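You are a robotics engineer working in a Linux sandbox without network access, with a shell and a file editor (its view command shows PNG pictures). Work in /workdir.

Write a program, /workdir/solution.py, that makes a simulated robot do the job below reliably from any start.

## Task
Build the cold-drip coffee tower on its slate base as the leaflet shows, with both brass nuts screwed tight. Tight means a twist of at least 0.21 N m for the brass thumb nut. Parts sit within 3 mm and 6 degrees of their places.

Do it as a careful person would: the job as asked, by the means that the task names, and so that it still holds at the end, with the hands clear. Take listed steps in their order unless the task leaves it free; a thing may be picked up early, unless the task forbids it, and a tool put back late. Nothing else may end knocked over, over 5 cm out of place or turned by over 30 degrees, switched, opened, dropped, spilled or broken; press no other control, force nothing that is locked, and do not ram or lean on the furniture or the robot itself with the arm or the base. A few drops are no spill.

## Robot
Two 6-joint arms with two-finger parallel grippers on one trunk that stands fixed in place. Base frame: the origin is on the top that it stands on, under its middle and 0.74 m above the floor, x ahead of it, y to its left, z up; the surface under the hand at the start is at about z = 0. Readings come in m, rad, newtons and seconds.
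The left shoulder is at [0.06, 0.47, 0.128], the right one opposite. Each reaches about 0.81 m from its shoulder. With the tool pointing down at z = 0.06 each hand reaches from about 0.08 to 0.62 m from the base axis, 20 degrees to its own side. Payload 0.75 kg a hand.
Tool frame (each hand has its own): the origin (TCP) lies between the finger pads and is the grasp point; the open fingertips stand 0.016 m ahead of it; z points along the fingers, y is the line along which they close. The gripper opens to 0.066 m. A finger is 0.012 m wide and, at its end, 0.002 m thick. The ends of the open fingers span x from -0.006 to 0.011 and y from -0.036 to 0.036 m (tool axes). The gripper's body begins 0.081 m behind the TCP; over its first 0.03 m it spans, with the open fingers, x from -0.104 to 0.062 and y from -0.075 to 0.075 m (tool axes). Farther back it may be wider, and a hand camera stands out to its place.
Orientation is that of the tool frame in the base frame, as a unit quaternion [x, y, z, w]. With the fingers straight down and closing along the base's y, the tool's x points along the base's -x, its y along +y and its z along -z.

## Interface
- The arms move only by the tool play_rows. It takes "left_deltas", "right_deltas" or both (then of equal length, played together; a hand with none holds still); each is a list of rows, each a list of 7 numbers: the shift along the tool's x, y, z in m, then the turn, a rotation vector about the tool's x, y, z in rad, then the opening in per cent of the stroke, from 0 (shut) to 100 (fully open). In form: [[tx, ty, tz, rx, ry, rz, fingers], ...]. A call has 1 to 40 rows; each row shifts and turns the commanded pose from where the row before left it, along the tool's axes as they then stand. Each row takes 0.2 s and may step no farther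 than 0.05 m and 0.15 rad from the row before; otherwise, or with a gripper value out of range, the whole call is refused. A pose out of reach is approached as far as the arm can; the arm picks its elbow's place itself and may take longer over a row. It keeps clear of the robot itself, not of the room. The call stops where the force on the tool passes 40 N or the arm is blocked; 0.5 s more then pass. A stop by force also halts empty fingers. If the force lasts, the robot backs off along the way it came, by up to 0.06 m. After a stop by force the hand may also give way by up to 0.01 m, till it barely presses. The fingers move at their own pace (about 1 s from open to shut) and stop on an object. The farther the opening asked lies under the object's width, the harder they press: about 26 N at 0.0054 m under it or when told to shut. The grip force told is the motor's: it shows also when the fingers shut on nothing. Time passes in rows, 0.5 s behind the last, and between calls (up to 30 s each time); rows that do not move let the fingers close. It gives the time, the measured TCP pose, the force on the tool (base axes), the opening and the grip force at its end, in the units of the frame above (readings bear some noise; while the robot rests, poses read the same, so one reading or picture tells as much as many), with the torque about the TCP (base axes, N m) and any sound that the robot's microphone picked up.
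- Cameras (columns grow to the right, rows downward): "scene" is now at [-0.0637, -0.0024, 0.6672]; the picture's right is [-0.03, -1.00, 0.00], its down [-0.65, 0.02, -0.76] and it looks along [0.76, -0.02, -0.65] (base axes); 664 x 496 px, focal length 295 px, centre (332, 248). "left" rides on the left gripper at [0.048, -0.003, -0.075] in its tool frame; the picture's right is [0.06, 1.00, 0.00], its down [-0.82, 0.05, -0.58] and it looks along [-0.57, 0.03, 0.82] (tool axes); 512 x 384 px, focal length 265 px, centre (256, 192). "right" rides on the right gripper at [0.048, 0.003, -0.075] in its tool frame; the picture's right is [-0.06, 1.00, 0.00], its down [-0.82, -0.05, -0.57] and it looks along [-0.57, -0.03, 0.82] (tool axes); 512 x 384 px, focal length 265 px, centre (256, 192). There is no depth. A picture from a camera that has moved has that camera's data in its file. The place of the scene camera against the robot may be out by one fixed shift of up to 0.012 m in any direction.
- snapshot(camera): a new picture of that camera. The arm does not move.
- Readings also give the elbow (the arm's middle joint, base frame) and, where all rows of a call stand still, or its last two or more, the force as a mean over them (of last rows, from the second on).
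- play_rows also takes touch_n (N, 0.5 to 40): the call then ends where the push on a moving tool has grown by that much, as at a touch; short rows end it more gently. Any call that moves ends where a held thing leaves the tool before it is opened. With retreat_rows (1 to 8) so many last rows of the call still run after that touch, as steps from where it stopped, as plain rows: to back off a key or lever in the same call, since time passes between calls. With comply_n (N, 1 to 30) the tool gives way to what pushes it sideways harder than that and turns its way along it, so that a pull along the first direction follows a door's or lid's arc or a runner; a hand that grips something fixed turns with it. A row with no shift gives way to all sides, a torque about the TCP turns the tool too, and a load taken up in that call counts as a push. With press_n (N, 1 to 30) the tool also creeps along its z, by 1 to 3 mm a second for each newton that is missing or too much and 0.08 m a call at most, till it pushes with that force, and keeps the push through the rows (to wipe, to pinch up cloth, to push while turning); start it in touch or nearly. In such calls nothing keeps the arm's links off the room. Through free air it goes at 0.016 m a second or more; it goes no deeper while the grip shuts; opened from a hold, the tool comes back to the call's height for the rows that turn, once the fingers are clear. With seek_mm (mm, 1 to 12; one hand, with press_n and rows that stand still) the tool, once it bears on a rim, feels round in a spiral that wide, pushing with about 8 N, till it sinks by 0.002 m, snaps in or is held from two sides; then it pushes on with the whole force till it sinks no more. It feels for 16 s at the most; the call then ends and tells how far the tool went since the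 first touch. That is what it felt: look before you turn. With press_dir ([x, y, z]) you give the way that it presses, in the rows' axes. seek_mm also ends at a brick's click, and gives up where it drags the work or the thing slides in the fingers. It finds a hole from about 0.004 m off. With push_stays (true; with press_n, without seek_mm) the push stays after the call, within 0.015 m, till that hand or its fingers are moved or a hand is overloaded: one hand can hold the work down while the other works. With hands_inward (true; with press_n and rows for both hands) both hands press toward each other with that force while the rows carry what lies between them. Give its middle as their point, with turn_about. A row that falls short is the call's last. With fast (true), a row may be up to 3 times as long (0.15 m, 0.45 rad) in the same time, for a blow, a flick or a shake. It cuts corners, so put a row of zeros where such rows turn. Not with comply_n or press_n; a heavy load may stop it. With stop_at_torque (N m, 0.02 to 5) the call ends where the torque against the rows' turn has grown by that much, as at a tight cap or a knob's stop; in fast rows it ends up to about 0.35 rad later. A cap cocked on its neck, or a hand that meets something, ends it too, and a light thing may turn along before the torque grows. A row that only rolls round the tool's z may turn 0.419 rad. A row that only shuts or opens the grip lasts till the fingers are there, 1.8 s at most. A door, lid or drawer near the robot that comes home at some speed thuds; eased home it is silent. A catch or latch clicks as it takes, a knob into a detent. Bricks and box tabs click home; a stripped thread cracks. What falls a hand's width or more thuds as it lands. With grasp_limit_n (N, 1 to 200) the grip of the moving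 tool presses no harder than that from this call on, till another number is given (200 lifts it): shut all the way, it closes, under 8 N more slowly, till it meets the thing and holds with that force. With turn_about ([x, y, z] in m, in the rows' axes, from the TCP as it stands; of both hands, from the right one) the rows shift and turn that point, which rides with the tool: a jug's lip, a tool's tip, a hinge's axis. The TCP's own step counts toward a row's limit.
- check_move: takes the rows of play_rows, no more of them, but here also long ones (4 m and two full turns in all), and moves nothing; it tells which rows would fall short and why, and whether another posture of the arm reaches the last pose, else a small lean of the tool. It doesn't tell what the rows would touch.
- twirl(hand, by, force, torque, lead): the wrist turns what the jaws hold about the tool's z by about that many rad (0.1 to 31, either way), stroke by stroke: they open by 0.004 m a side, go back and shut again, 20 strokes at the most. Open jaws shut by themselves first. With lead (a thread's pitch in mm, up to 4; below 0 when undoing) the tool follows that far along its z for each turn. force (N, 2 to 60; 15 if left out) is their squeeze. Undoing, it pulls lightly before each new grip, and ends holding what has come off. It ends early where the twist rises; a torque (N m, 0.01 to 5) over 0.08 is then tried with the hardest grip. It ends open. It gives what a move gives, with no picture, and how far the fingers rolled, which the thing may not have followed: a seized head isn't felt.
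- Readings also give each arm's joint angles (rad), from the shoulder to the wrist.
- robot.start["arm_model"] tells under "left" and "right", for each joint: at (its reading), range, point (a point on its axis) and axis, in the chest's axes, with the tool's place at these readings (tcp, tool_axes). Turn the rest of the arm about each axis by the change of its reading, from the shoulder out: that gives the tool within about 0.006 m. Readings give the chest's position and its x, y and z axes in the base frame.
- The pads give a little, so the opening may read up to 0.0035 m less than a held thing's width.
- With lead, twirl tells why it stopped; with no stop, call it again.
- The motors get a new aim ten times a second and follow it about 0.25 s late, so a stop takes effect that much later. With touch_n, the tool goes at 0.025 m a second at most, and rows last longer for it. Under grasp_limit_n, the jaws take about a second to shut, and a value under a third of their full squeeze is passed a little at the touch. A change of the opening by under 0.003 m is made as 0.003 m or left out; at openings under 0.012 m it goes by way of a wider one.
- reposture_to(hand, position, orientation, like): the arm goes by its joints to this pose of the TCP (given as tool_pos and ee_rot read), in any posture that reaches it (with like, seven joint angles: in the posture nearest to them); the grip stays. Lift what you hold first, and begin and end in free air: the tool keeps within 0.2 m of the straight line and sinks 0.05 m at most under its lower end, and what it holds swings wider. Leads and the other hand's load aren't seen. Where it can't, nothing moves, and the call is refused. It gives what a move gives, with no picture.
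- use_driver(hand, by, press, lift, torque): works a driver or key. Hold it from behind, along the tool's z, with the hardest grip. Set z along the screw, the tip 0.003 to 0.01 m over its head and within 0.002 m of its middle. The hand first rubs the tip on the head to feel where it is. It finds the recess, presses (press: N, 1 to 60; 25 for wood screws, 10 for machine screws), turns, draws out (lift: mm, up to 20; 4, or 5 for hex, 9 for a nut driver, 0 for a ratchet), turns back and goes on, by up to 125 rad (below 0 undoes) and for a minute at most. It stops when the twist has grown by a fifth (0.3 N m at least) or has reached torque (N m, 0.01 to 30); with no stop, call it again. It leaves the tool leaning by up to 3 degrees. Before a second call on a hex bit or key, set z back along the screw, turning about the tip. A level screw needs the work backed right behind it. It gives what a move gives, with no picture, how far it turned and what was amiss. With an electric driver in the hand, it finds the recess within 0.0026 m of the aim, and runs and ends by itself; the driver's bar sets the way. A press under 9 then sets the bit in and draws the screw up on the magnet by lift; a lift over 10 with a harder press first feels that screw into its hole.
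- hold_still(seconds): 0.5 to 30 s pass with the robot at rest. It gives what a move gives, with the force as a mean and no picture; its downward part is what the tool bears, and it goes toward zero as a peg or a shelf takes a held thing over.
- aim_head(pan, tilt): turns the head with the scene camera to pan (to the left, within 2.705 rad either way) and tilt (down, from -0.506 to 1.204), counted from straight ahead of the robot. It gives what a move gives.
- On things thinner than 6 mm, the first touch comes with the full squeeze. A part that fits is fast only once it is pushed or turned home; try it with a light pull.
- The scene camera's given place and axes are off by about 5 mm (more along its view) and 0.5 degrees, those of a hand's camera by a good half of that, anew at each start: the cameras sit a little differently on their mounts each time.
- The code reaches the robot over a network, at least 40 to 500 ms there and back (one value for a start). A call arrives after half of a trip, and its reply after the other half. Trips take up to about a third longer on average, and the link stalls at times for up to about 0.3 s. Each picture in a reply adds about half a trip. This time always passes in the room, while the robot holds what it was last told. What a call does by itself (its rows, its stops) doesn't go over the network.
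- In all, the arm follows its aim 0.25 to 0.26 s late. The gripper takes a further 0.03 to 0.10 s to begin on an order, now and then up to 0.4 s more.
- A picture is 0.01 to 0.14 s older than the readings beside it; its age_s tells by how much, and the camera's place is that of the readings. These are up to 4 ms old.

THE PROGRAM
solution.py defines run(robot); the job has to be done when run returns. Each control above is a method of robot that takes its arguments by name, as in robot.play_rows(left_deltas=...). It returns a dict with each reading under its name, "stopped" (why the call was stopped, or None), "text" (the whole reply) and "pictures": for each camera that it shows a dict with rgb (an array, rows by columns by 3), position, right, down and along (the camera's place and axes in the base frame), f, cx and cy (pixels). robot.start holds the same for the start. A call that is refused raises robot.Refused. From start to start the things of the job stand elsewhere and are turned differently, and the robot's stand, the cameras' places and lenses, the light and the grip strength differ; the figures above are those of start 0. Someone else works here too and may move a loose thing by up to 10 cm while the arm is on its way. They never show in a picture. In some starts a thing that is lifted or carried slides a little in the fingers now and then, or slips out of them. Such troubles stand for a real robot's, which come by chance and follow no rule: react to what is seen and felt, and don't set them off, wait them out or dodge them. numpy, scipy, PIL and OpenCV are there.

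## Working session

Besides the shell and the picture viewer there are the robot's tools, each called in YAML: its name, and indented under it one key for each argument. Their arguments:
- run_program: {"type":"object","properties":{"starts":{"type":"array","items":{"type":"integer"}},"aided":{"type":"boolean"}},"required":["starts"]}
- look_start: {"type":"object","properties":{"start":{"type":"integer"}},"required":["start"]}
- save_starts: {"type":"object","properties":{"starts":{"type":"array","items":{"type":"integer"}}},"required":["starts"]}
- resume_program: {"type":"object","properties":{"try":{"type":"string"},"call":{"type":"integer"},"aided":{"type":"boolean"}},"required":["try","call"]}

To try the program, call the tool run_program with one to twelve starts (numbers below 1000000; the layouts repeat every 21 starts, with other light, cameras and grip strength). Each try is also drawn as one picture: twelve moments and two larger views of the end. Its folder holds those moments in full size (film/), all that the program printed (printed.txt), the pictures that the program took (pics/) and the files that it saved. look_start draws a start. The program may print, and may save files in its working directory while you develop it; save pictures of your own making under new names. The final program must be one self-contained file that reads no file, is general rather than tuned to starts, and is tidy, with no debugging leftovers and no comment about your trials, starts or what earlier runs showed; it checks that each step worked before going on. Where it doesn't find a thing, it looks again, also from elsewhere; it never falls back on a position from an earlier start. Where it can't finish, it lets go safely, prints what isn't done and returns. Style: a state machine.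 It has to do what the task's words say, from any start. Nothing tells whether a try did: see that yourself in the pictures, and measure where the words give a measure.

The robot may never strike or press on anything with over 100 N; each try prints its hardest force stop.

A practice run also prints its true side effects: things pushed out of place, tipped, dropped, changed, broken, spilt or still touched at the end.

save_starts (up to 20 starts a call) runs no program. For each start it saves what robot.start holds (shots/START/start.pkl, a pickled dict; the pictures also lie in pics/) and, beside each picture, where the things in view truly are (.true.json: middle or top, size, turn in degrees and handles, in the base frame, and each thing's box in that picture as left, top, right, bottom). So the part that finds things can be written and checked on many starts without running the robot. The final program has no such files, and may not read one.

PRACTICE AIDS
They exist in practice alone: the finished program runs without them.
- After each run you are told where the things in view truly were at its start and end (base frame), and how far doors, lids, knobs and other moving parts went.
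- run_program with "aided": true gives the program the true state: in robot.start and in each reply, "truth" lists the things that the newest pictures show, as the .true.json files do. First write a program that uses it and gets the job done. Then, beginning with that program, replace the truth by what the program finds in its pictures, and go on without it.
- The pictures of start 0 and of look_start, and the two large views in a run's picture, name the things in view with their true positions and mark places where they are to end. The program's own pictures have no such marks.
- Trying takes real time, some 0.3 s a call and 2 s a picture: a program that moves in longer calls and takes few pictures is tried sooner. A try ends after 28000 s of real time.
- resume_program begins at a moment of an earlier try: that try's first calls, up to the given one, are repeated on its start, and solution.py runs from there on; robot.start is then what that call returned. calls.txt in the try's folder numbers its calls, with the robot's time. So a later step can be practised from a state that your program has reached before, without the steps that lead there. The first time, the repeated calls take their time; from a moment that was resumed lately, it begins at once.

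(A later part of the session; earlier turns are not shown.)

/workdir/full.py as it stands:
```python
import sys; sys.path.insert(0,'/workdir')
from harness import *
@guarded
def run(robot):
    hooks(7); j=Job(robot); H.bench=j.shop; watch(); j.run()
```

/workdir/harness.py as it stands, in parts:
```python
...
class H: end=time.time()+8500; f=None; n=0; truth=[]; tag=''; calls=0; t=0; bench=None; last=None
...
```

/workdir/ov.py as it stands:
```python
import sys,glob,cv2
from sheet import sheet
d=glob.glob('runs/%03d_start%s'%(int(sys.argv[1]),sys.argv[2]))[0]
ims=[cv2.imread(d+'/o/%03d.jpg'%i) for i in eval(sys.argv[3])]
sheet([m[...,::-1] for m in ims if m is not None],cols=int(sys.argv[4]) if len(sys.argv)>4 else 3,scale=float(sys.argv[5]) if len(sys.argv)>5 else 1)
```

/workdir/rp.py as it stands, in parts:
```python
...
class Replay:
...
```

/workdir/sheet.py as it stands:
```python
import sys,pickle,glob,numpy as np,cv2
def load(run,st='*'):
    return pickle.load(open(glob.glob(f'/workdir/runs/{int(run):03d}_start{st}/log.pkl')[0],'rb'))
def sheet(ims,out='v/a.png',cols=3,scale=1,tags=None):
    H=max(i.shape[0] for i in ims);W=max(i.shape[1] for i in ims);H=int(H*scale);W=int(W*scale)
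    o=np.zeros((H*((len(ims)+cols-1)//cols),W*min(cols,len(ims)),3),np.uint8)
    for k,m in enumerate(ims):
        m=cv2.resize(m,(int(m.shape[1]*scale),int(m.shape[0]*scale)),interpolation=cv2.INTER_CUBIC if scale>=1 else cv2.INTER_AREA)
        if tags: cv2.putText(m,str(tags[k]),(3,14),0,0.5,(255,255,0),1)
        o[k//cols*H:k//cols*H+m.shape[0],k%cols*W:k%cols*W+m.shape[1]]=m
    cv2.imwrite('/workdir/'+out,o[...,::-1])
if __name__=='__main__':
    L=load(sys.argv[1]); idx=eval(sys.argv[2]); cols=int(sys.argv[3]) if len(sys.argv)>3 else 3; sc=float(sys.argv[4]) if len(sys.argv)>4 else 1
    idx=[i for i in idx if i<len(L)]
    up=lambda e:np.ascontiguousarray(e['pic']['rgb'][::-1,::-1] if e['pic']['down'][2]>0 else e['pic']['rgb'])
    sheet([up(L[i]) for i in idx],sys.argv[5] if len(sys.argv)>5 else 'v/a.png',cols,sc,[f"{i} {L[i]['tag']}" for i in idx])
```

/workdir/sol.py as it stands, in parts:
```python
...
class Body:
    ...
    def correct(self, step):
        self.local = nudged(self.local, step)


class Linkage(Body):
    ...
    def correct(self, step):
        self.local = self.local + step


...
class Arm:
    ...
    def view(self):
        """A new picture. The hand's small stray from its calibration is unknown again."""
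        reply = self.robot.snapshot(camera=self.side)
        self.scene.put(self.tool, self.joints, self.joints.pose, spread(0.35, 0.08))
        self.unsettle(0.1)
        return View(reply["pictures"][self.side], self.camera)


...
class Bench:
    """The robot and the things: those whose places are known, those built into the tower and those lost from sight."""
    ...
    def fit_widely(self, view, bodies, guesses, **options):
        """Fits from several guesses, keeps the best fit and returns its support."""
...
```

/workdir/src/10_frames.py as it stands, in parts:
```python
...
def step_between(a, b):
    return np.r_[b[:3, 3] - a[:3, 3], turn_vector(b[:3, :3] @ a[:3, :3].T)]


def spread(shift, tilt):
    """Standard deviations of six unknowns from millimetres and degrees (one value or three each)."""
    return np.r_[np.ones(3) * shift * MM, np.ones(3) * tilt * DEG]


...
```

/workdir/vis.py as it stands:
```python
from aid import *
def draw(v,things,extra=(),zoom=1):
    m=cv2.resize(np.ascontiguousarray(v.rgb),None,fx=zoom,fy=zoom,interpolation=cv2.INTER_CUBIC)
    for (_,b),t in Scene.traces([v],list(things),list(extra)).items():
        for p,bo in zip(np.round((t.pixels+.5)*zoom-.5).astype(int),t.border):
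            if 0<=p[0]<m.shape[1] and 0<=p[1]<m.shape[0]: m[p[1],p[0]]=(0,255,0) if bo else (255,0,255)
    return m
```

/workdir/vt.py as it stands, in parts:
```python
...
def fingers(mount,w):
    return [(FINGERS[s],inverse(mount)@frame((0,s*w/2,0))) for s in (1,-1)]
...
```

View /workdir/v/a.png

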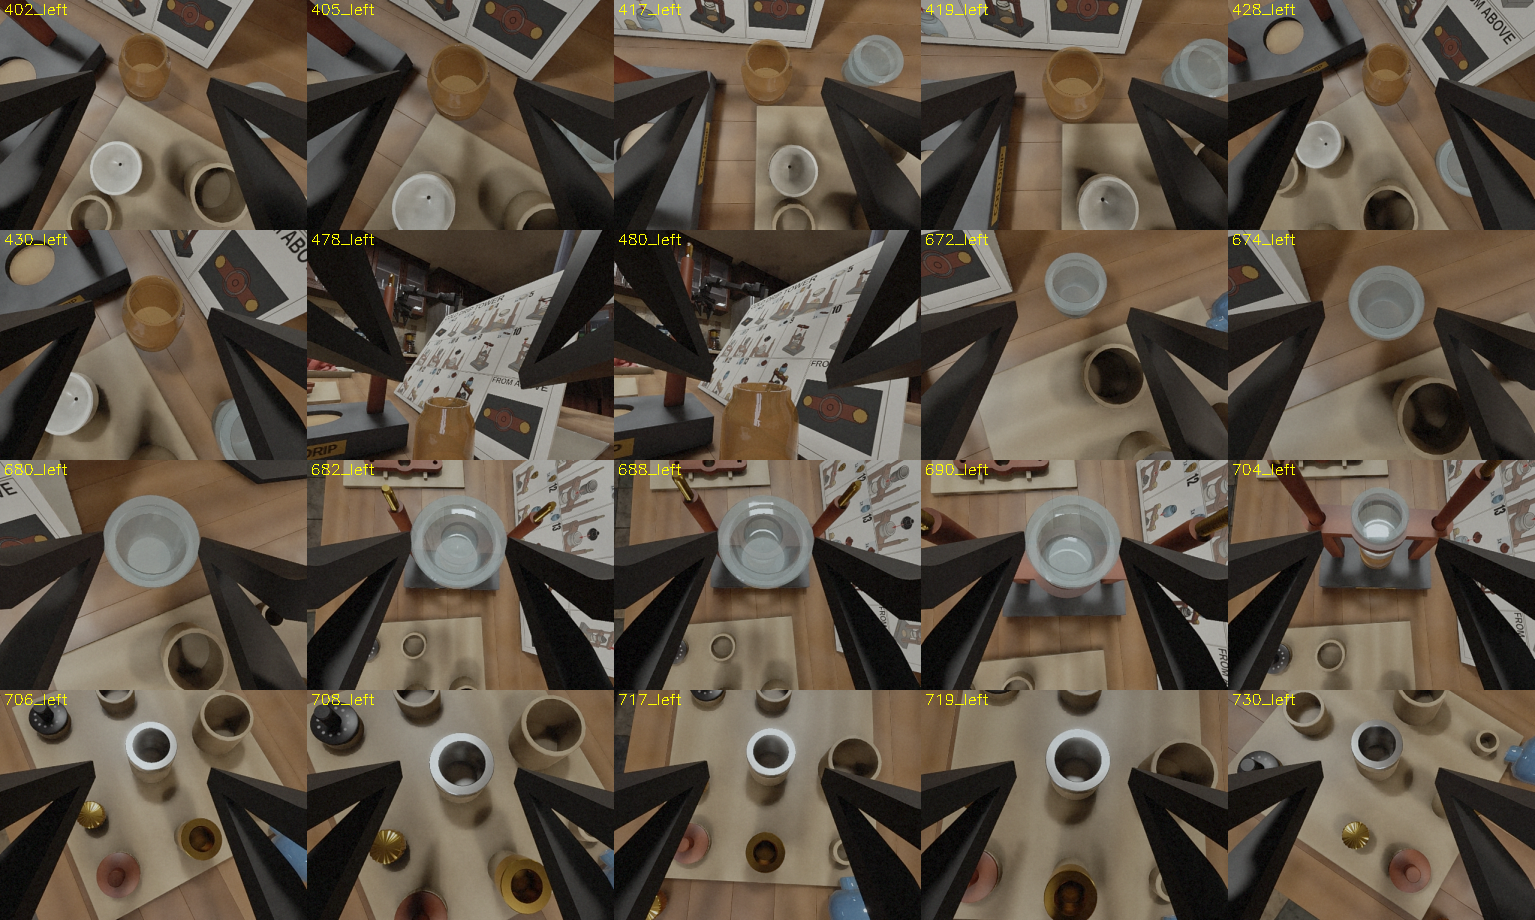

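```bash
cd /workdir && sed -i 's/hooks(7)/hooks(12)/' full.py && cp full.py solution.py && python3 -c "
import harness"
```

```text
(no output)
```

run_program:
  starts: [52,57,64,66]
  aided: true

```text
start 52: the program ran to its end; ended at 2803 s after 974 calls; force stops 0; side effects: none; picture: runs/037_start52/film.png
truly, at the start (base frame, m): slate tower base middle [0.496, 0.002, 0.013], turned 76.0 degrees; cherry post middle [0.563, -0.433, 0.026], turned 103.0 degrees; cherry post middle [0.552, -0.385, 0.026], turned 103.0 degrees; wide tower shelf middle [0.543, -0.315, 0.021], turned -167.0 degrees; narrow tower shelf middle [0.526, -0.237, 0.021], turned -167.0 degrees; amber glass carafe middle [0.349, 0.262, 0.036], turned 108.0 degrees; china funnel middle [0.646, 0.077, 0.015], turned 135.0 degrees; glass brewing beaker middle [0.268, 0.37, 0.023], turned 27.0 degrees; steel coffee sieve middle [0.506, 0.277, 0.029], turned 95.0 degrees; drip spreader middle [0.6, 0.187, 0.022], turned 95.0 degrees; brass dripper middle [0.525, 0.352, 0.03], turned 1.0 degrees; blue water globe middle [0.459, 0.34, 0.042], turned 1.0 degrees; cherry globe stopper middle [0.582, 0.382, 0.022], turned 95.0 degrees; brass thumb nut middle [0.579, 0.457, 0.009], turned -110.0 degrees; brass thumb nut middle [0.588, 0.314, 0.017], turned 95.0 degrees; small red t-shirt middle [0.567, -0.721, 0.039], its own corners (two of the hem, then the upper outer ends) [[0.613, -0.711, 0.007], [0.571, -0.708, 0.005], [0.515, -0.653, 0.005], [0.597, -0.82, 0.005]], the middle of its top edge [0.516, -0.74, 0.011], 20% lying open
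truly, at the end (base frame, m): slate tower base middle [0.43, -0.007, 0.013], turned 16.0 degrees; cherry post middle [0.368, -0.025, 0.119], turned 15.0 degrees; wide tower shelf middle [0.43, -0.006, 0.132], turned -164.0 degrees; narrow tower shelf middle [0.43, -0.007, 0.211], turned -163.0 degrees; amber glass carafe middle [0.43, -0.006, 0.052], turned 151.0 degrees; china funnel middle [0.43, -0.006, 0.083], turned 79.0 degrees; glass brewing beaker middle [0.43, -0.006, 0.128], turned 74.0 degrees; steel coffee sieve middle [0.429, -0.006, 0.141], turned 66.0 degrees; drip spreader middle [0.429, -0.005, 0.166], turned 45.0 degrees; brass dripper middle [0.43, -0.007, 0.21], turned 20.0 degrees; blue water globe middle [0.429, -0.006, 0.254], turned 32.0 degrees; cherry globe stopper middle [0.429, -0.007, 0.294], turned 90.0 degrees; brass thumb nut middle [0.491, 0.011, 0.226], turned -119.0 degrees; brass thumb nut middle [0.368, -0.025, 0.226], turned -28.0 degrees; small red t-shirt middle [0.567, -0.721, 0.039], its own corners (two of the hem, then the upper outer ends) [[0.613, -0.711, 0.007], [0.571, -0.708, 0.005], [0.515, -0.653, 0.005], [0.597, -0.82, 0.005]], the middle of its top edge [0.516, -0.74, 0.011], 20% lying open; wash tray middle [0.564, -0.727, 0.016], turned 95.0 degrees
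974 The tower is built.

start 57: the program ran to its end; ended at 1067 s after 342 calls; force stops 0; side effects: none; picture: runs/037_start57/film.png
truly, at the start (base frame, m): slate tower base middle [0.456, 0.063, 0.013], turned -175.0 degrees; cherry post middle [0.604, -0.335, 0.026], turned 105.0 degrees; cherry post middle [0.591, -0.287, 0.026], turned 105.0 degrees; wide tower shelf middle [0.58, -0.217, 0.021], turned -165.0 degrees; narrow tower shelf middle [0.56, -0.14, 0.021], turned -165.0 degrees; amber glass carafe middle [0.303, 0.155, 0.034], turned 73.0 degrees; china funnel middle [0.4, 0.207, 0.023], turned -88.0 degrees; glass brewing beaker middle [0.257, 0.275, 0.023], turned 13.0 degrees; steel coffee sieve middle [0.436, 0.318, 0.029], turned 103.0 degrees; drip spreader middle [0.54, 0.241, 0.022], turned 103.0 degrees; brass dripper middle [0.413, 0.413, 0.031], turned 103.0 degrees; blue water globe middle [0.305, 0.449, 0.028], turned -167.0 degrees; cherry globe stopper middle [0.496, 0.432, 0.022], turned 103.0 degrees; brass thumb nut middle [0.516, 0.507, 0.009], turned 152.0 degrees; brass thumb nut middle [0.512, 0.366, 0.017], turned 103.0 degrees; coffee tower leaflet middle [0.182, -0.02, 0.133], turned 101.0 degrees
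truly, at the end (base frame, m): slate tower base middle [0.401, 0.011, 0.013], turned -159.0 degrees; cherry post middle [0.604, -0.335, 0.026], turned 105.0 degrees; cherry post middle [0.462, 0.034, 0.119], turned 21.0 degrees; wide tower shelf middle [0.58, -0.217, 0.021], turned -165.0 degrees; narrow tower shelf middle [0.559, -0.14, 0.021], turned -165.0 degrees; amber glass carafe middle [0.303, 0.155, 0.034], turned 73.0 degrees; china funnel middle [0.4, 0.207, 0.023], turned -88.0 degrees; glass brewing beaker middle [0.257, 0.275, 0.023], turned 13.0 degrees; steel coffee sieve middle [0.436, 0.318, 0.029], turned 103.0 degrees; drip spreader middle [0.54, 0.241, 0.022], turned 103.0 degrees; brass dripper middle [0.413, 0.413, 0.031], turned 103.0 degrees; blue water globe middle [0.305, 0.449, 0.028], turned -167.0 degrees; cherry globe stopper middle [0.496, 0.432, 0.022], turned 103.0 degrees; brass thumb nut middle [0.516, 0.507, 0.009], turned 152.0 degrees; brass thumb nut middle [0.512, 0.366, 0.017], turned 103.0 degrees; tower frame board middle [0.584, -0.232, 0.008], turned 105.0 degrees
226 TAKE: the post is not where it was
320 PLAN: there is no way to bring the post
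322 PLAN: there is no way to bring the post
324 PLAN: there is no way to bring the post
326 PLAN: there is no way to bring the post
328 PLAN: there is no way to bring the post
330 PLAN: there is no way to bring the post
332 PLAN: there is no way to bring the post
334 PLAN: there is no way to bring the post
336 PLAN: there is no way to bring the post
338 PLAN: there is no way to bring the post
340 PLAN: there is no way to bring the post
342 PLAN: there is no way to bring the post
aborted

start 64: the program ran to its end; ended at 1232 s after 352 calls; force stops 0; side effects: none; picture: runs/037_start64/film.png
truly, at the start (base frame, m): slate tower base middle [0.509, -0.001, 0.013], turned -63.0 degrees; cherry post middle [0.541, -0.436, 0.026], turned 104.0 degrees; cherry post middle [0.529, -0.387, 0.026], turned 104.0 degrees; wide tower shelf middle [0.519, -0.317, 0.021], turned -166.0 degrees; narrow tower shelf middle [0.499, -0.24, 0.021], turned -166.0 degrees; amber glass carafe middle [0.413, 0.163, 0.04], turned -106.0 degrees; china funnel middle [0.66, -0.005, 0.015], turned 147.0 degrees; glass brewing beaker middle [0.437, 0.266, 0.032], turned 92.0 degrees; steel coffee sieve middle [0.527, 0.269, 0.029], turned 92.0 degrees; drip spreader middle [0.616, 0.174, 0.022], turned 92.0 degrees; brass dripper middle [0.524, 0.367, 0.031], turned 92.0 degrees; blue water globe middle [0.432, 0.39, 0.042], turned -73.0 degrees; cherry globe stopper middle [0.609, 0.37, 0.022], turned 92.0 degrees; brass thumb nut middle [0.613, 0.242, 0.017], turned 92.0 degrees; brass thumb nut middle [0.6, 0.292, 0.017], turned 55.0 degrees; coffee tower leaflet middle [0.217, -0.026, 0.133], turned 92.0 degrees
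truly, at the end (base frame, m): slate tower base middle [0.462, -0.02, 0.013], turned -109.0 degrees; cherry post middle [0.441, -0.082, 0.119], turned -20.0 degrees; cherry post middle [0.483, 0.042, 0.119], turned -19.0 degrees; wide tower shelf middle [0.519, -0.318, 0.021], turned -166.0 degrees; narrow tower shelf middle [0.499, -0.24, 0.021], turned -166.0 degrees; amber glass carafe middle [0.463, -0.021, 0.052], turned -178.0 degrees; china funnel middle [0.66, -0.005, 0.015], turned 147.0 degrees; glass brewing beaker middle [0.437, 0.266, 0.032], turned 92.0 degrees; steel coffee sieve middle [0.527, 0.269, 0.029], turned 92.0 degrees; drip spreader middle [0.616, 0.174, 0.022], turned 92.0 degrees; brass dripper middle [0.524, 0.367, 0.031], turned 92.0 degrees; blue water globe middle [0.432, 0.39, 0.042], turned -73.0 degrees; cherry globe stopper middle [0.609, 0.37, 0.022], turned 92.0 degrees; brass thumb nut middle [0.613, 0.242, 0.017], turned 92.0 degrees; brass thumb nut middle [0.6, 0.292, 0.017], turned 55.0 degrees; tower glassware board middle [0.522, 0.269, 0.021], turned 92.0 degrees
325 TAKE: a straight move leaves the arm's reach
329 PLAN: there is no way to bring the funnel
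332 PLAN: there is no way to bring the funnel
334 PLAN: there is no way to bring the funnel
336 PLAN: there is no way to bring the funnel
338 PLAN: there is no way to bring the funnel
340 PLAN: there is no way to bring the funnel
342 PLAN: there is no way to bring the funnel
344 PLAN: there is no way to bring the funnel
346 PLAN: there is no way to bring the funnel
348 PLAN: there is no way to bring the funnel
350 PLAN: there is no way to bring the funnel
352 PLAN: there is no way to bring the funnel
aborted

start 66: the program ran to its end; ended at 3105 s after 1067 calls; force stops 0; side effects: none; picture: runs/037_start66/film.png
truly, at the start (base frame, m): slate tower base middle [0.587, 0.032, 0.013], turned -21.0 degrees; cherry post middle [0.611, -0.379, 0.026], turned 115.0 degrees; cherry post middle [0.59, -0.334, 0.026], turned 115.0 degrees; wide tower shelf middle [0.566, -0.268, 0.021], turned -155.0 degrees; narrow tower shelf middle [0.532, -0.196, 0.021], turned -155.0 degrees; amber glass carafe middle [0.428, 0.181, 0.04], turned 99.0 degrees; china funnel middle [0.517, 0.195, 0.024], turned 99.0 degrees; glass brewing beaker middle [0.412, 0.277, 0.032], turned 99.0 degrees; steel coffee sieve middle [0.374, 0.442, 0.02], turned -164.0 degrees; drip spreader middle [0.601, 0.209, 0.022], turned 99.0 degrees; brass dripper middle [0.485, 0.389, 0.031], turned 99.0 degrees; blue water globe middle [0.453, 0.329, 0.035], turned -131.0 degrees; cherry globe stopper middle [0.568, 0.403, 0.022], turned 99.0 degrees; brass thumb nut middle [0.589, 0.276, 0.017], turned 99.0 degrees; brass thumb nut middle [0.586, 0.326, 0.017], turned -44.0 degrees; coffee tower leaflet middle [0.242, -0.061, 0.133], turned 99.0 degrees
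truly, at the end (base frame, m): slate tower base middle [0.443, -0.008, 0.013], turned 9.0 degrees; cherry post middle [0.379, -0.018, 0.119], turned 6.0 degrees; wide tower shelf middle [0.443, -0.008, 0.132], turned -171.0 degrees; narrow tower shelf middle [0.443, -0.009, 0.212], turned -171.0 degrees; amber glass carafe middle [0.443, -0.008, 0.052], turned 155.0 degrees; china funnel middle [0.443, -0.008, 0.083], turned -18.0 degrees; glass brewing beaker middle [0.443, -0.008, 0.128], turned 180.0 degrees; steel coffee sieve middle [0.444, -0.009, 0.141], turned -140.0 degrees; drip spreader middle [0.444, -0.009, 0.166], turned 102.0 degrees; brass dripper middle [0.443, -0.009, 0.211], turned 113.0 degrees; blue water globe middle [0.442, -0.009, 0.255], turned 174.0 degrees; cherry globe stopper middle [0.442, -0.009, 0.295], turned 78.0 degrees; brass thumb nut middle [0.379, -0.018, 0.226], turned 103.0 degrees; brass thumb nut middle [0.507, 0.002, 0.226], turned -32.0 degrees; small red t-shirt middle [0.633, -0.698, 0.039], its own corners (two of the hem, then the upper outer ends) [[0.678, -0.685, 0.007], [0.636, -0.685, 0.005], [0.576, -0.634, 0.005], [0.67, -0.795, 0.005]], the middle of its top edge [0.583, -0.721, 0.011], 20% lying open
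1067 The tower is built.
```

```bash
cd /workdir; cat lg.sh; ./lg.sh 37 57 0 75 "nudge|shove" 190 | head -120
```

```text
#!/bin/bash
# lg.sh RUN START FROM TO [exclude-regex] [width]
awk -v a=$3 -v b=$4 '$1>=a && $1<=b' runs/$(printf %03d $1)_start$2/log.txt | grep -Ev "${5:-xxxx}" | sed 's/  */ /g' | cut -c1-${6:-170}
 0 ===== SURVEY post pic 0 t 0 cpu 0
 2 sweep leaflet 0.68
 6 sweep leaflet 0.68
 6 sweep base 0.78
 6 sweep frame board 0.72
 6 sweep glassware board 0.56
 8 fit 3 sup 0.64 len 578
 8 fit 3 sup 0.78 len 2437 | 0.87 base tilt 0.0 err [-0.4 12.2 0.2] ttilt 0
 8 fit 3 sup 0.78 len 2437 | 0.87 base tilt 0.0 err [-0.4 12.2 0.2] ttilt 0
 8 fit 3 sup 0.78 len 2437 | 0.87 base tilt 0.0 err [-0.4 12.2 0.2] ttilt 0
 8 fit 3 sup 0.78 len 2437 | 0.87 base tilt 0.0 err [-0.4 12.2 0.2] ttilt 0
 8 fit 3 sup 0.78 len 2437 | 0.87 base tilt 0.0 err [-0.4 12.2 0.2] ttilt 0
 8 fit 3 sup 0.78 len 2437 | 0.87 base tilt 0.0 err [-0.4 12.2 0.2] ttilt 0
 8 fit 3 sup 0.78 len 2437 | 0.87 base tilt 0.0 err [-0.4 12.2 0.2] ttilt 0
 8 fit 3 sup 0.78 len 2437 | 0.87 base tilt 0.0 err [-0.4 12.2 0.2] ttilt 0
 8 fit 3 sup 0.78 len 2437 | 0.87 base tilt 0.0 err [-0.4 12.2 0.2] ttilt 0
 8 fit 3 sup 0.84 len 109 | 0.84 leaflet tilt 0.0 err [-0.9 13.7 -0.5] ttilt 0
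 10 fit 4 sup 0.65 len 581
 10 fit 4 sup 0.86 len 1743 | 0.88 base tilt 0.0 err [-0.4 12.2 0.2] ttilt 0
 10 fit 4 sup 0.93 len 122 | 0.93 leaflet tilt 0.0 err [-1.4 13.9 -0.5] ttilt 0
 12 fit 5 sup 0.68 len 582
 12 fit 5 sup 0.70 len 2304 | 0.82 base tilt 0.0 err [-0.4 12.2 0.2] ttilt 0
 12 fit 5 sup 0.86 len 247 | 0.86 leaflet tilt 0.0 err [-1.7 13.2 -0.5] ttilt 0
 14 fit 6 sup 0.63 len 582
 14 fit 6 sup 0.71 len 2580 | 0.93 base tilt 0.0 err [-0.4 12.2 0.2] ttilt 0
 14 fit 6 sup 0.87 len 107 | 0.87 leaflet tilt 0.0 err [-1.6 13. -0.5] ttilt 0
 16 fit 7 sup 0.64 len 582
 16 fit 7 sup 0.72 len 2746 | 0.89 base tilt 0.0 err [-0.4 12.2 0.2] ttilt 0
 16 fit 7 sup 0.90 len 167 | 0.90 leaflet tilt 0.0 err [-1.7 12.9 -0.5] ttilt 0
 18 fit 8 sup 0.64 len 582
 18 fit 8 sup 0.53 len 1782
 18 fit 8 sup 0.44 len 206 | 0.44 leaflet tilt 0.0 err [-1.7 12.9 -0.5] ttilt 0
 21 fit 9 sup 0.94 len 527
 21 fit 9 sup 0.88 len 1141 | 0.91 base tilt 0.0 err [0.2 0.1 0.2] ttilt 0
 21 fit 9 sup 0.88 len 1141 | 0.91 base tilt 0.0 err [0.2 0.1 0.2] ttilt 0
 21 fit 9 sup 0.54 len 1134 | 0.34 base tilt 0.0 err [ 0.4 -0. 0.2] ttilt 0
 21 fit 9 sup 0.88 len 1141 | 0.91 base tilt 0.0 err [0.2 0.1 0.2] ttilt 0
 21 fit 9 sup 0.54 len 1134 | 0.33 base tilt 0.0 err [ 0.4 -0. 0.2] ttilt 0
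 21 fit 9 sup 0.88 len 1141 | 0.91 base tilt 0.0 err [0.2 0.1 0.2] ttilt 0
 21 fit 9 sup 0.53 len 1108 | 0.34 base tilt 0.0 err [0.3 0.1 0.2] ttilt 0
 21 fit 9 sup 0.53 len 1136 | 0.21 base tilt 0.0 err [ 0.3 -0. 0.2] ttilt 0
 21 fit 9 sup 0.65 len 1061 | 0.35 base tilt 0.0 err [0.1 0.2 0.2] ttilt 0
 21 fit 9 sup 0.88 len 305 | 0.88 leaflet tilt 0.0 err [-1.2 0.1 -0.5] ttilt 0
 23 fit 10 sup 0.94 len 527
 23 fit 10 sup 0.80 len 1832 | 0.93 base tilt 0.0 err [ 0.4 -0.2 0.2] ttilt 0
 23 fit 10 sup 0.91 len 101 | 0.91 leaflet tilt 0.0 err [-1.2 0.2 -0.5] ttilt 0
 25 fit 11 sup 0.96 len 527
 25 fit 11 sup 0.76 len 1436 | 0.92 base tilt 0.0 err [ 0.4 -0.2 0.2] ttilt 0
 25 fit 11 sup 0.72 len 347 | 0.72 leaflet tilt 0.0 err [-0.9 0.1 -0.5] ttilt 0
 27 fit 12 sup 0.95 len 527
 27 fit 12 sup 0.83 len 600 | 0.83 base tilt 0.0 err [ 0.4 -0.2 0.2] ttilt 0
 27 fit 12 sup 0.88 len 367 | 0.88 leaflet tilt 0.0 err [-0.9 -0. -0.5] ttilt 0
 27 found 0.70 narrow shelf tilt 0.5 err [-0.1 -1.1 1. ] ttilt 0 11
 27 found 0.63 wide shelf tilt 0.7 err [ 0.4 -1.6 1. ] ttilt 0 11
 27 found 0.60 dripper tilt 1.3 err [-0.6 0.4 -0.6] ttilt 0 11
 27 found 0.60 carafe tilt 7.0 err [ 0.2 -0.1 0.4] ttilt 6 11
 27 found 0.57 sieve tilt 0.5 err [-1.3 -0. 0.4] ttilt 0 11
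 27 found 0.57 funnel tilt 1.5 err [-0.4 -0.1 0.7] ttilt 0 11
 27 found 0.54 post tilt 90.4 err [-0.2 -2.4 0.9] ttilt 90 11
 27 found 0.56 spreader tilt 3.5 err [ 0.7 0.3 -0.3] ttilt 0 11
 27 found 0.56 stopper tilt 2.6 err [ 0.5 0.4 -0.9] ttilt 0 11
 27 found 0.49 globe tilt 67.2 err [-1.3 0.8 1. ] ttilt 68 11
 27 found 0.56 nut tilt 6.6 err [-1.2 1.6 1. ] ttilt 0 11
 27 found 0.44 post tilt 90.4 err [15.6 2.9 1.3] ttilt 90 11
 27 found 0.44 beaker tilt 0.6 err [-0.4 -0.1 -0.8] ttilt 0 11
 27 found 0.43 nut tilt 17.5 err [ 2.3 -3.1 -4.4] ttilt 0 11
 30 fit 13 sup 0.70 len 582
 30 fit 13 sup 0.69 len 1991 | 0.89 base tilt 0.0 err [ 0.4 -0.3 0.2] ttilt 0
 32 fit 14 sup 0.66 len 582
 32 fit 14 sup 0.26 len 661
 32 fit 14 sup 0.82 len 548
 32 fit 14 sup 0.82 len 548
 32 fit 14 sup 0.66 len 599
 32 fit 14 sup 0.66 len 611
 32 fit 14 sup 0.82 len 548
 32 examined 0.59 globe tilt 68.2 err [-1.2 -0.2 -0.4] ttilt 68
 35 fit 15 sup 0.89 len 526
 35 fit 15 sup 0.86 len 2007
 37 fit 16 sup 0.88 len 526
 37 fit 16 sup 0.86 len 1806
 37 examined 0.71 post tilt 89.9 err [-0.3 -0.4 -0.7] ttilt 90
 41 fit 17 sup 0.65 len 582
 41 fit 17 sup 0.54 len 1554 | 0.86 base tilt 0.0 err [-0.4 1. 0.2] ttilt 0
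 41 fit 17 sup 0.77 len 1528 | 0.88 base tilt 0.0 err [ 0.4 -0.7 0.2] ttilt 0
 41 fit 17 sup 0.77 len 1528 | 0.88 base tilt 0.0 err [ 0.3 -0.7 0.2] ttilt 0
 41 fit 17 sup 0.67 len 1569 | 0.45 base tilt 0.0 err [-12.4 -1.5 0.2] ttilt 0
 41 fit 17 sup 0.77 len 1528 | 0.88 base tilt 0.0 err [ 0.4 -0.7 0.2] ttilt 0
 41 fit 17 sup 0.77 len 1528 | 0.88 base tilt 0.0 err [ 0.4 -0.7 0.2] ttilt 0
 43 fit 18 sup 0.69 len 582
 43 fit 18 sup 0.86 len 855
 43 examined 0.60 beaker tilt 0.4 err [ 0.6 -1. -0.3] ttilt 0
 45 fit 19 sup 0.66 len 582
 45 fit 19 sup 0.30 len 918
 45 fit 19 sup 0.83 len 965
 45 fit 19 sup 0.83 len 967
 45 fit 19 sup 0.64 len 1017
 45 fit 19 sup 0.83 len 967
 45 fit 19 sup 0.65 len 1030
 47 fit 20 sup 0.66 len 582
 47 fit 20 sup 0.78 len 2428 | 0.88 base tilt 0.0 err [ 0.4 -0.8 0.2] ttilt 0
 47 examined 0.56 nut tilt 3.0 err [0.2 0.8 0.9] ttilt 0
 47 ===== SITE post pic 20 t 204 cpu 101
 47 ===== HAUL post pic 20 t 204 cpu 143
 47 LEG left [518.3 80.5] [473.1 34.4] base [453.7 73.5] 6
 49 fit 21 sup 0.62 len 582
 49 fit 21 sup 0.51 len 414
 49 fit 21 sup 0.81 len 466
 49 fit 21 sup 0.38 len 432
 49 fit 21 sup 0.82 len 469
 49 fit 21 sup 0.68 len 515
 49 fit 21 sup 0.82 len 456
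 49 audit 21
 49 fit 21 sup 0.94 len 570 | 0.94 base tilt 0.0 err [ 0.9 -1. 0.2] ttilt 0
 51 fit 22 sup 0.87 len 845 | 0.87 base tilt 0.0 err [ 0.9 -0.8 0.2] ttilt 0
 54 LOSE base tilt 0.0 err [ 0.9 -0.8 0.2] ttilt 0
 55 LOWER miss [ 0.4 0.8 -1.5 0.8 0.4 0.5] z 23.9 F [ 1.6 -0.6 4.8] lead [ 5.8 13.3 7.3 -17.4 -3.9 18.1]
 66 ===== SEARCH post pic 22 t 273 cpu 145
 69 sweep base 0.87
 71 fit 24 sup 0.65 len 581
 71 fit 24 sup 0.74 len 3124 | 0.86 base tilt 0.0 err [ 3. -0.2 0.2] ttilt 0
```

```bash
cd /workdir && for d in runs/03[1457]_*; do echo -n "$(basename $d) "; grep -E "fit (3|9) " $d/log.txt | awk '!s[$3]++{printf "%s/%s ",$5,$7}'; echo; done | column -c 200; python3 ov.py 37 57 "[3,9]" 2 1.5
```

```text
bash: column: command not found
```

View /workdir/v/a.png

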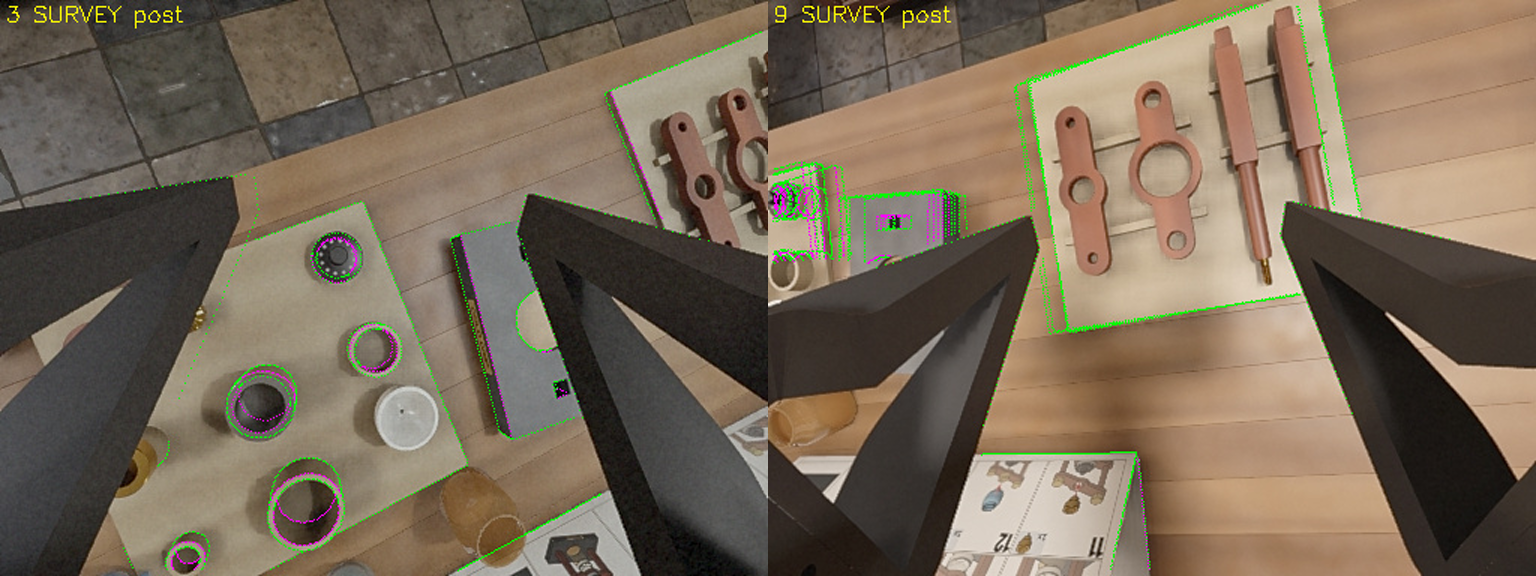

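```bash
cd /workdir && for d in runs/03[1457]_*; do echo -n "$(basename $d|sed 's/_start/:/') "; grep -E "fit (3|9) " $d/log.txt | awk '!s[$3]++{printf "%s/%s ",$5,$7}'; done; echo; cat > fg.py <<'EOF'
# finger fit robustness on first survey pictures
from rp import *
import harness,json
harness.overlay=lambda *a:None; harness.log=lambda *a:None
os.chdir('/tmp/rp')
for run,s in eval(sys.argv[1]):
  rb=Replay(run,s)
  for side in (0,1):
    out=[]
    for k in range(6):
        rb.i=0; b=Bench(rb); H.bench=b; arm=b.arms[side]; m0=arm.camera.local.copy()
        if k: arm.camera.correct(np.random.default_rng(k+s).standard_normal(6)*spread(3,0))
        v=arm.view(); sh=b.fit_widely(v,list(arm.fingers.values()),9,slide=25)
        out.append('%.2f'%sh)
        if not k: d=step_between(m0,arm.camera.local)/spread(1,1)
    print(run,s,arm.side,d,*out,flush=True)
EOF
export OMP_NUM_THREADS=1; python3 fg.py "[(37,57),(37,52),(37,64),(37,66),(35,32),(35,54),(35,34),(35,36),(35,37),(35,38),(35,40),(35,30)]"
```

```text
031:21 0.94/558 0.93/579 031:22 0.96/584 0.96/573 031:24 0.96/603 0.94/526 031:26 0.96/557 0.94/579 031:31 0.95/569 0.96/586 031:33 0.96/569 0.95/527 031:35 0.95/546 0.96/633 031:39 0.92/592 0.97/578 034:23 0.97/544 0.96/533 034:25 0.92/554 0.96/548 034:27 0.96/546 0.87/570 034:28 0.95/554 0.96/597 034:29 0.95/558 0.95/553 034:43 0.96/561 0.95/575 034:45 0.95/524 0.95/562 034:56 0.96/579 0.94/581 034:60 0.93/528 0.96/578 035:30 0.93/525 0.94/556 035:32 0.95/556 0.96/520 035:34 0.96/577 0.95/586 035:36 0.97/607 0.96/559 035:37 0.94/571 0.94/586 035:38 0.96/572 0.96/593 035:40 0.95/627 0.95/538 035:42 0.94/539 0.95/597 035:49 0.94/530 0.96/608 035:54 0.93/536 0.95/561 037:52 0.95/543 0.74/582 037:57 0.64/578 0.94/527 037:64 0.97/557 0.95/591 037:66 0.96/592 0.95/561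 
37 57 left [-8.   2.1  5.8 -0.2 -0.  -0. ] 0.92 0.65 0.92 0.92 0.92 0.68
37 57 right [ 1.1 -2.  -5.   0.3  0.  -0.1] 0.91 0.91 0.79 0.91 0.91 0.91
37 52 left [ 2.5 -0.4 -1.8 -0.1 -0.1 -0. ] 0.92 0.92 0.92 0.92 0.92 0.92
37 52 right [-6.1 -0.   5.8  0.   0.1  0.1] 0.93 0.93 0.93 0.71 0.93 0.93
37 64 left [-0.3  1.3 -1.6 -0.1  0.1  0.2] 0.93 0.93 0.93 0.93 0.93 0.93
37 64 right [-3.  -4.2  0.9  0.2 -0.1 -0. ] 0.92 0.92 0.92 0.92 0.92 0.92
37 66 left [-5.1 -2.9  1.  -0.  -0.  -0. ] 0.93 0.93 0.93 0.93 0.93 0.93
37 66 right [-2.9 -3.1 -2.1  0.1  0.   0.1] 0.92 0.92 0.92 0.92 0.92 0.92
35 32 left [ 1.6  1.7 -0.6 -0.2 -0.1 -0. ] 0.92 0.92 0.92 0.92 0.91 0.91
35 32 right [-0.8 -0.2 -6.6 -0.1 -0.1  0.2] 0.93 0.93 0.82 0.93 0.93 0.93
35 54 left [ 2.4  0.9 -2.6  0.2 -0.2 -0.3] 0.90 0.90 0.79 0.90 0.90 0.79
35 54 right [-0.6 -1.8 -1.3  0.  -0.1  0.3] 0.92 0.92 0.92 0.92 0.92 0.92
35 34 left [-1.9  1.7  0.2 -0.1 -0.1 -0. ] 0.93 0.93 0.93 0.93 0.93 0.93
35 34 right [-3.5 -2.8  0.2  0.2  0.1 -0.2] 0.92 0.92 0.92 0.92 0.92 0.92
35 36 left [-3.3  0.8  2.9  0.   0.  -0. ] 0.94 0.94 0.94 0.94 0.94 0.94
35 36 right [-1.8 -0.2 -1.9  0.2 -0.2 -0.1] 0.92 0.92 0.92 0.92 0.92 0.92
35 37 left [-0.4  3.4  0.3 -0.1 -0.1 -0. ] 0.91 0.91 0.91 0.91 0.91 0.91
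35 37 right [-4.3  0.1  0.2  0.2  0.1 -0.2] 0.91 0.91 0.91 0.91 0.91 0.91
35 38 left [ 0.1  1.   0.7 -0.1 -0.2 -0.1] 0.93 0.93 0.93 0.93 0.93 0.93
35 38 right [-1.2 -1.9  2.1  0.2 -0.2  0.2] 0.93 0.93 0.92 0.93 0.92 0.93
35 40 left [-1.2  1.7  6.  -0.1  0.2 -0.1] 0.92 0.92 0.92 0.92 0.92 0.92
35 40 right [ 2.9 -0.7 -2.9 -0.  -0.   0.3] 0.91 0.91 0.91 0.91 0.91 0.91
35 30 left [ 2.  -0.5 -4.7  0.  -0.1 -0.2] 0.89 0.89 0.89 0.90 0.81 0.81
35 30 right [-2.5  0.3 -2.6  0.   0.1 -0. ] 0.90 0.90 0.90 0.90 0.90 0.90
```

```bash
cd /workdir && ./lg.sh 37 57 75 324 "nudge|shove|fit |LOWER|grip" 170; echo; ./lg.sh 37 64 27 331 "nudge|shove|fit |LOWER|grip|found|audit" 170
```

```text
 78 audit 26
 84 LOSE base tilt 0.0 err [-1.2 -2. 0.2] ttilt 0
 96 ===== SEARCH post pic 27 t 372 cpu 159
 99 sweep base 0.87
 104 ===== SITE post pic 30 t 405 cpu 162
 104 ===== HAUL post pic 30 t 405 cpu 172
 104 LEG left [519.8 82. ] [473.3 35.4] base [455.1 75.8] 6
 108 audit 31
 115 LOSE base tilt 0.0 err [-0.6 -2. 0.2] ttilt 0
 127 ===== SEARCH post pic 32 t 471 cpu 172
 130 sweep base 0.87
 135 ===== SITE post pic 35 t 504 cpu 175
 135 ===== HAUL post pic 35 t 504 cpu 184
 135 LEG left [519.8 81.8] [473.3 35.3] base [455.1 75.6] 6
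 139 audit 36
 146 LOSE base tilt 0.0 err [-0.4 -1.9 0.2] ttilt 0
 158 ===== SEARCH post pic 37 t 570 cpu 185
 161 sweep base 0.87
 166 ===== SITE post pic 40 t 603 cpu 187
 166 ===== HAUL post pic 40 t 603 cpu 197
 166 LEG left [520. 81.8] [473.3 35.3] base [455.3 75.5] 6
 170 audit 41
 177 LOSE base tilt 0.0 err [-0.4 -1.9 0.2] ttilt 0
 188 ===== SEARCH post pic 42 t 667 cpu 197
 191 sweep base 0.87
 196 ===== SITE post pic 45 t 701 cpu 200
 196 ===== HAUL post pic 45 t 701 cpu 211
 196 LEG right [389.8 68.9] [343. -2.8] base [454.5 74.8] 5
 198 audit 46 base 0.70
 204 LOSE base tilt 0.0 err [-0.1 1. 0.2] ttilt 0
 216 ===== SEARCH post pic 47 t 751 cpu 211
 219 TRUTH MOVED slate tower base ([0.456, 0.063, 0.013], 0) -> [0.401, 0.011, 0.013] 0
 219 sweep base 0.82
 224 ===== SITE post pic 50 t 785 cpu 214
 224 ===== PLAN post pic 50 t 785 cpu 217
 224 ===== TAKE post pic 50 t 785 cpu 219
 224 WAY post tilt 90.4 err [ 0.9 -6.5 -1.9] ttilt 90 right 8.1 6.0 b 6 l 15 r0 q3 1.22 q4 -0.03 q5 0.95 Seat
 226 LOSE post tilt 90.4 err [-10.6 -7.6 -1.9] ttilt 90
 226 audit 51 post 0.71 post 0.13
 226 PRINT TAKE: the post is not where it was
 226 ===== RECOVER post pic 51 t 795 cpu 220
 229 ===== SEARCH post pic 51 t 800 cpu 220
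 235 near 0.59 post tilt 88.8 err [-4.9 0.3 -4.4] ttilt 90
 236 ===== PLAN post pic 55 t 817 cpu 225
 236 ===== TAKE post pic 55 t 817 cpu 227
 236 WAY post tilt 88.8 err [-4.9 0.3 -4.4] ttilt 90 right 10.2 8.7 b 13 l 30 r0 q3 1.59 q4 -0.10 q5 0.46 Seat
 238 audit 56 wide shelf 0.63 post 0.70 post 0.66
 250 ===== PUT post pic 58 t 853 cpu 228
 250 PUTTING 1.0 b 110 l 58 r1 q3 0.89 q4 1.09 q5 1.22
 252 audit 59
 260 ROCK miss [-1.5 -1.9 -6.2 -0.6 0.1 0.7] z 27.5 F [-10.7 -8.2 2.6]
 267 ROCK miss [-0.9 -2.1 -5.8 -0.5 0.5 0.1] z 27.4 F [-10.3 -6.7 3.1]
 276 ROCK miss [-0.9 -0.5 -6. -0.3 0.2 0.5] z 27.6 F [-10.3 -6.9 1.2]
 285 ROCK miss [-1.7 -1.3 -5.9 -0.6 0.3 0.4] z 27.4 F [-10.5 -7.3 1.4]
 293 ROCK miss [-1.6 -1.1 -6.1 -0.6 0.2 0.4] z 27.6 F [-10.2 -6.4 1.3]
 303 ROCK miss [-1.7 -1.4 -5.8 -0.8 0.5 0.3] z 27.2 F [-9.4 -6. 2.9]
 312 ROCK miss [-0.4 -1.2 -1.8 -0.3 0.6 -0.3] z 23.4 F [-9.4 -6. -0.3]
 320 TRUTH MOVED cherry post ([0.461, 0.031, 0.139], 2) -> [0.462, 0.034, 0.119] 0
 320 ===== PLAN post pic 67 t 1035 cpu 233
 320 ACCEPT post tilt 0.1 err [ 1.7 1.5 -0. ] ttilt 0 miss [-0.4 0.9 -0.2] true miss [ 0.3 -0.3 -0.2]
 320 PRINT The post is in place.
 320 ===== PLAN post pic 67 t 1035 cpu 233
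 320 PRINT PLAN: there is no way to bring the post
 320 ===== RECOVER post pic 67 t 1035 cpu 233
 322 ===== PLAN post pic 67 t 1038 cpu 233
 322 PRINT PLAN: there is no way to bring the post
 322 ===== RECOVER post pic 67 t 1038 cpu 234
 324 ===== PLAN post pic 67 t 1041 cpu 234
 324 PRINT PLAN: there is no way to bring the post
 324 ===== RECOVER post pic 67 t 1041 cpu 234

 32 examined 0.61 spreader tilt 0.9 err [-0.7 -0.6 -0.5] ttilt 0
 36 examined 0.64 nut tilt 1.9 err [-1. 0.6 1.2] ttilt 0
 42 examined 0.66 post tilt 89.9 err [-1.6 -0.4 0.5] ttilt 90
 42 ===== SITE post pic 18 t 185 cpu 93
 42 ===== HAUL post pic 18 t 185 cpu 130
 42 LEG right [545.8 -51.8] [431.9 -71.6] base [516.2 6. ] 117
 48 LOSE base tilt 0.0 err [-0.4 -1.1 0.2] ttilt 0
 60 ===== SEARCH post pic 20 t 253 cpu 130
 63 TRUTH MOVED slate tower base ([0.509, -0.001, 0.013], 0) -> [0.476, -0.022, 0.013] 0
 63 sweep base 0.86
 68 ===== SITE post pic 23 t 289 cpu 133
 68 ===== HAUL post pic 23 t 289 cpu 142
 68 LEG right [473.6 50.1] [512.6 41.2] base [482.4 -14.3] 98
 83 LOSE base tilt 0.0 err [-1. 0.7 0.2] ttilt 0
 94 ===== SEARCH post pic 25 t 367 cpu 142
 97 TRUTH MOVED slate tower base ([0.476, -0.022, 0.013], 0) -> [0.48, -0.024, 0.013] 0
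 97 sweep base 0.87
 102 ===== SITE post pic 28 t 402 cpu 144
 102 ===== HAUL post pic 28 t 402 cpu 153
 102 LEG right [480.6 48.1] [512.3 41.2] base [486.6 -16.6] 95
 111 LOSE base tilt 0.0 err [-0.9 0.5 0.2] ttilt 0
 122 ===== SEARCH post pic 30 t 464 cpu 153
 125 TRUTH MOVED slate tower base ([0.48, -0.024, 0.013], 0) -> [0.484, -0.027, 0.013] 0
 125 sweep base 0.86
 130 ===== SITE post pic 33 t 500 cpu 156
 130 ===== HAUL post pic 33 t 500 cpu 164
 130 LEG right [487.2 45.3] [512. 41.2] base [490.6 -19.6] 93
 139 LOSE base tilt 0.0 err [-1. 0.7 0.2] ttilt 0
 150 ===== SEARCH post pic 35 t 562 cpu 164
 153 sweep base 0.87
 158 ===== SITE post pic 38 t 597 cpu 166
 158 ===== HAUL post pic 38 t 597 cpu 174
 158 LEG left [492.4 44.3] [511.9 41.3] base [493.8 -20.7] 91
 164 LOSE base tilt 0.0 err [-0.1 0.3 0.2] ttilt 0
 171 ===== SEARCH post pic 40 t 635 cpu 175
 174 TRUTH MOVED slate tower base ([0.484, -0.027, 0.013], 0) -> [0.493, -0.031, 0.013] 0
 174 sweep base 0.87
 179 ===== SITE post pic 43 t 671 cpu 177
 179 ===== HAUL post pic 43 t 671 cpu 185
 179 LEG right [498.3 -89. ] [442.6 -74.1] base [500. -24.] 88
 188 LOSE base tilt 0.0 err [-0.6 0.1 0.2] ttilt 0
 200 ===== SEARCH post pic 45 t 736 cpu 186
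 203 TRUTH MOVED slate tower base ([0.493, -0.031, 0.013], 0) -> [0.485, -0.01, 0.013] 0
 203 sweep base 0.87
 208 ===== SITE post pic 48 t 772 cpu 188
 208 ===== HAUL post pic 48 t 772 cpu 192
 208 LEG left [483.8 -67.5] [455.1 -72.8] base [492.4 -3.1] 82
 214 LOSE base tilt 0.0 err [-0.3 -0.5 0.2] ttilt 0
 227 ===== SEARCH post pic 50 t 818 cpu 192
 230 TRUTH MOVED slate tower base ([0.485, -0.01, 0.013], 0) -> [0.462, -0.02, 0.013] 0
 230 sweep base 0.87
 235 ===== SITE post pic 53 t 855 cpu 195
 235 ===== PLAN post pic 53 t 855 cpu 197
 235 ===== TAKE post pic 53 t 855 cpu 197
 235 WAY post tilt 90.0 err [-1. -1.4 0.1] ttilt 90 right 6.3 3.6 b 12 l 24 r0 q3 1.84 q4 0.01 q5 0.52 Seat
 246 ===== PUT post pic 56 t 887 cpu 198
 246 PUTTING 1.2 b 71 l 65 r1 q3 1.44 q4 1.58 q5 0.43
 262 TRUTH MOVED cherry post ([0.484, 0.04, 0.145], 1) -> [0.483, 0.042, 0.119] 0
 262 ===== PLAN post pic 59 t 927 cpu 199
 262 ACCEPT post tilt 0.2 err [ 0.2 1. -0.5] ttilt 0 miss [ 0.3 1.4 -0.7] true miss [-0.2 0.5 -0.2]
 262 PRINT The post is in place.
 262 ===== PLAN post pic 59 t 927 cpu 199
 262 ===== TAKE post pic 59 t 927 cpu 199
 262 WAY post tilt 90.0 err [-1.3 0.2 0.1] ttilt 90 right 5.2 2.7 b 11 l 14 r0 q3 1.66 q4 0.03 q5 0.78 Seat
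 274 ===== PUT post pic 62 t 955 cpu 200
 274 PUTTING 1.1 b 71 l 75 r1 q3 2.02 q4 2.12 q5 0.78
 286 ROCK miss [ 1.1 -0.4 0.4 0.3 0.2 -0.2] z 11.7 F [-2. 0.8 -5.2]
 292 TRUTH MOVED cherry post ([0.441, -0.083, 0.143], 0) -> [0.441, -0.082, 0.119] 0
 292 ===== PLAN post pic 65 t 1006 cpu 201
 292 ACCEPT post tilt 0.5 err [ 1. 2.3 -0.2] ttilt 0 miss [ 1. 1.9 -0.4] true miss [ 0.2 -0.5 -0.2]
 292 PRINT The post is in place.
 292 ===== PLAN carafe pic 65 t 1006 cpu 201
 292 ===== TAKE carafe pic 65 t 1006 cpu 205
 292 WAY carafe tilt 0.5 err [-1.2 0.6 0.3] ttilt 0 left 4.5 0.6 b 50 l 42 r1 q3 1.40 q4 0.68 q5 1.48 Seat
 305 ===== PUT carafe pic 68 t 1047 cpu 206
 305 PUTTING 2.1 b -18 l 42 r1 q3 1.20 q4 0.64 q5 0.80
 318 TRUTH MOVED amber glass carafe ([0.462, -0.02, 0.066], 0) -> [0.463, -0.021, 0.052] 0
 318 ===== PLAN carafe pic 71 t 1078 cpu 208
 318 ACCEPT carafe tilt 0.4 err [-1.2 0.4 0.4] ttilt 0 miss [-0.2 -0.2 0.2] true miss [ 1. -1. -0.2]
 318 PRINT The carafe is in place.
 318 ===== PLAN funnel pic 71 t 1078 cpu 208
 318 ===== TAKE funnel pic 71 t 1078 cpu 219
 318 WAY funnel tilt 3.5 err [0.8 0.1 0.9] ttilt 0 left 15.8 7.1 b -56 l 64 r0 q3 0.61 q4 -1.00 q5 0.46 Seat
 325 PRINT TAKE: a straight move leaves the arm's reach
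 325 ===== RECOVER funnel pic 73 t 1110 cpu 219
 329 ===== PLAN funnel pic 73 t 1118 cpu 219
 329 PRINT PLAN: there is no way to bring the funnel
 329 ===== RECOVER funnel pic 73 t 1118 cpu 227
```

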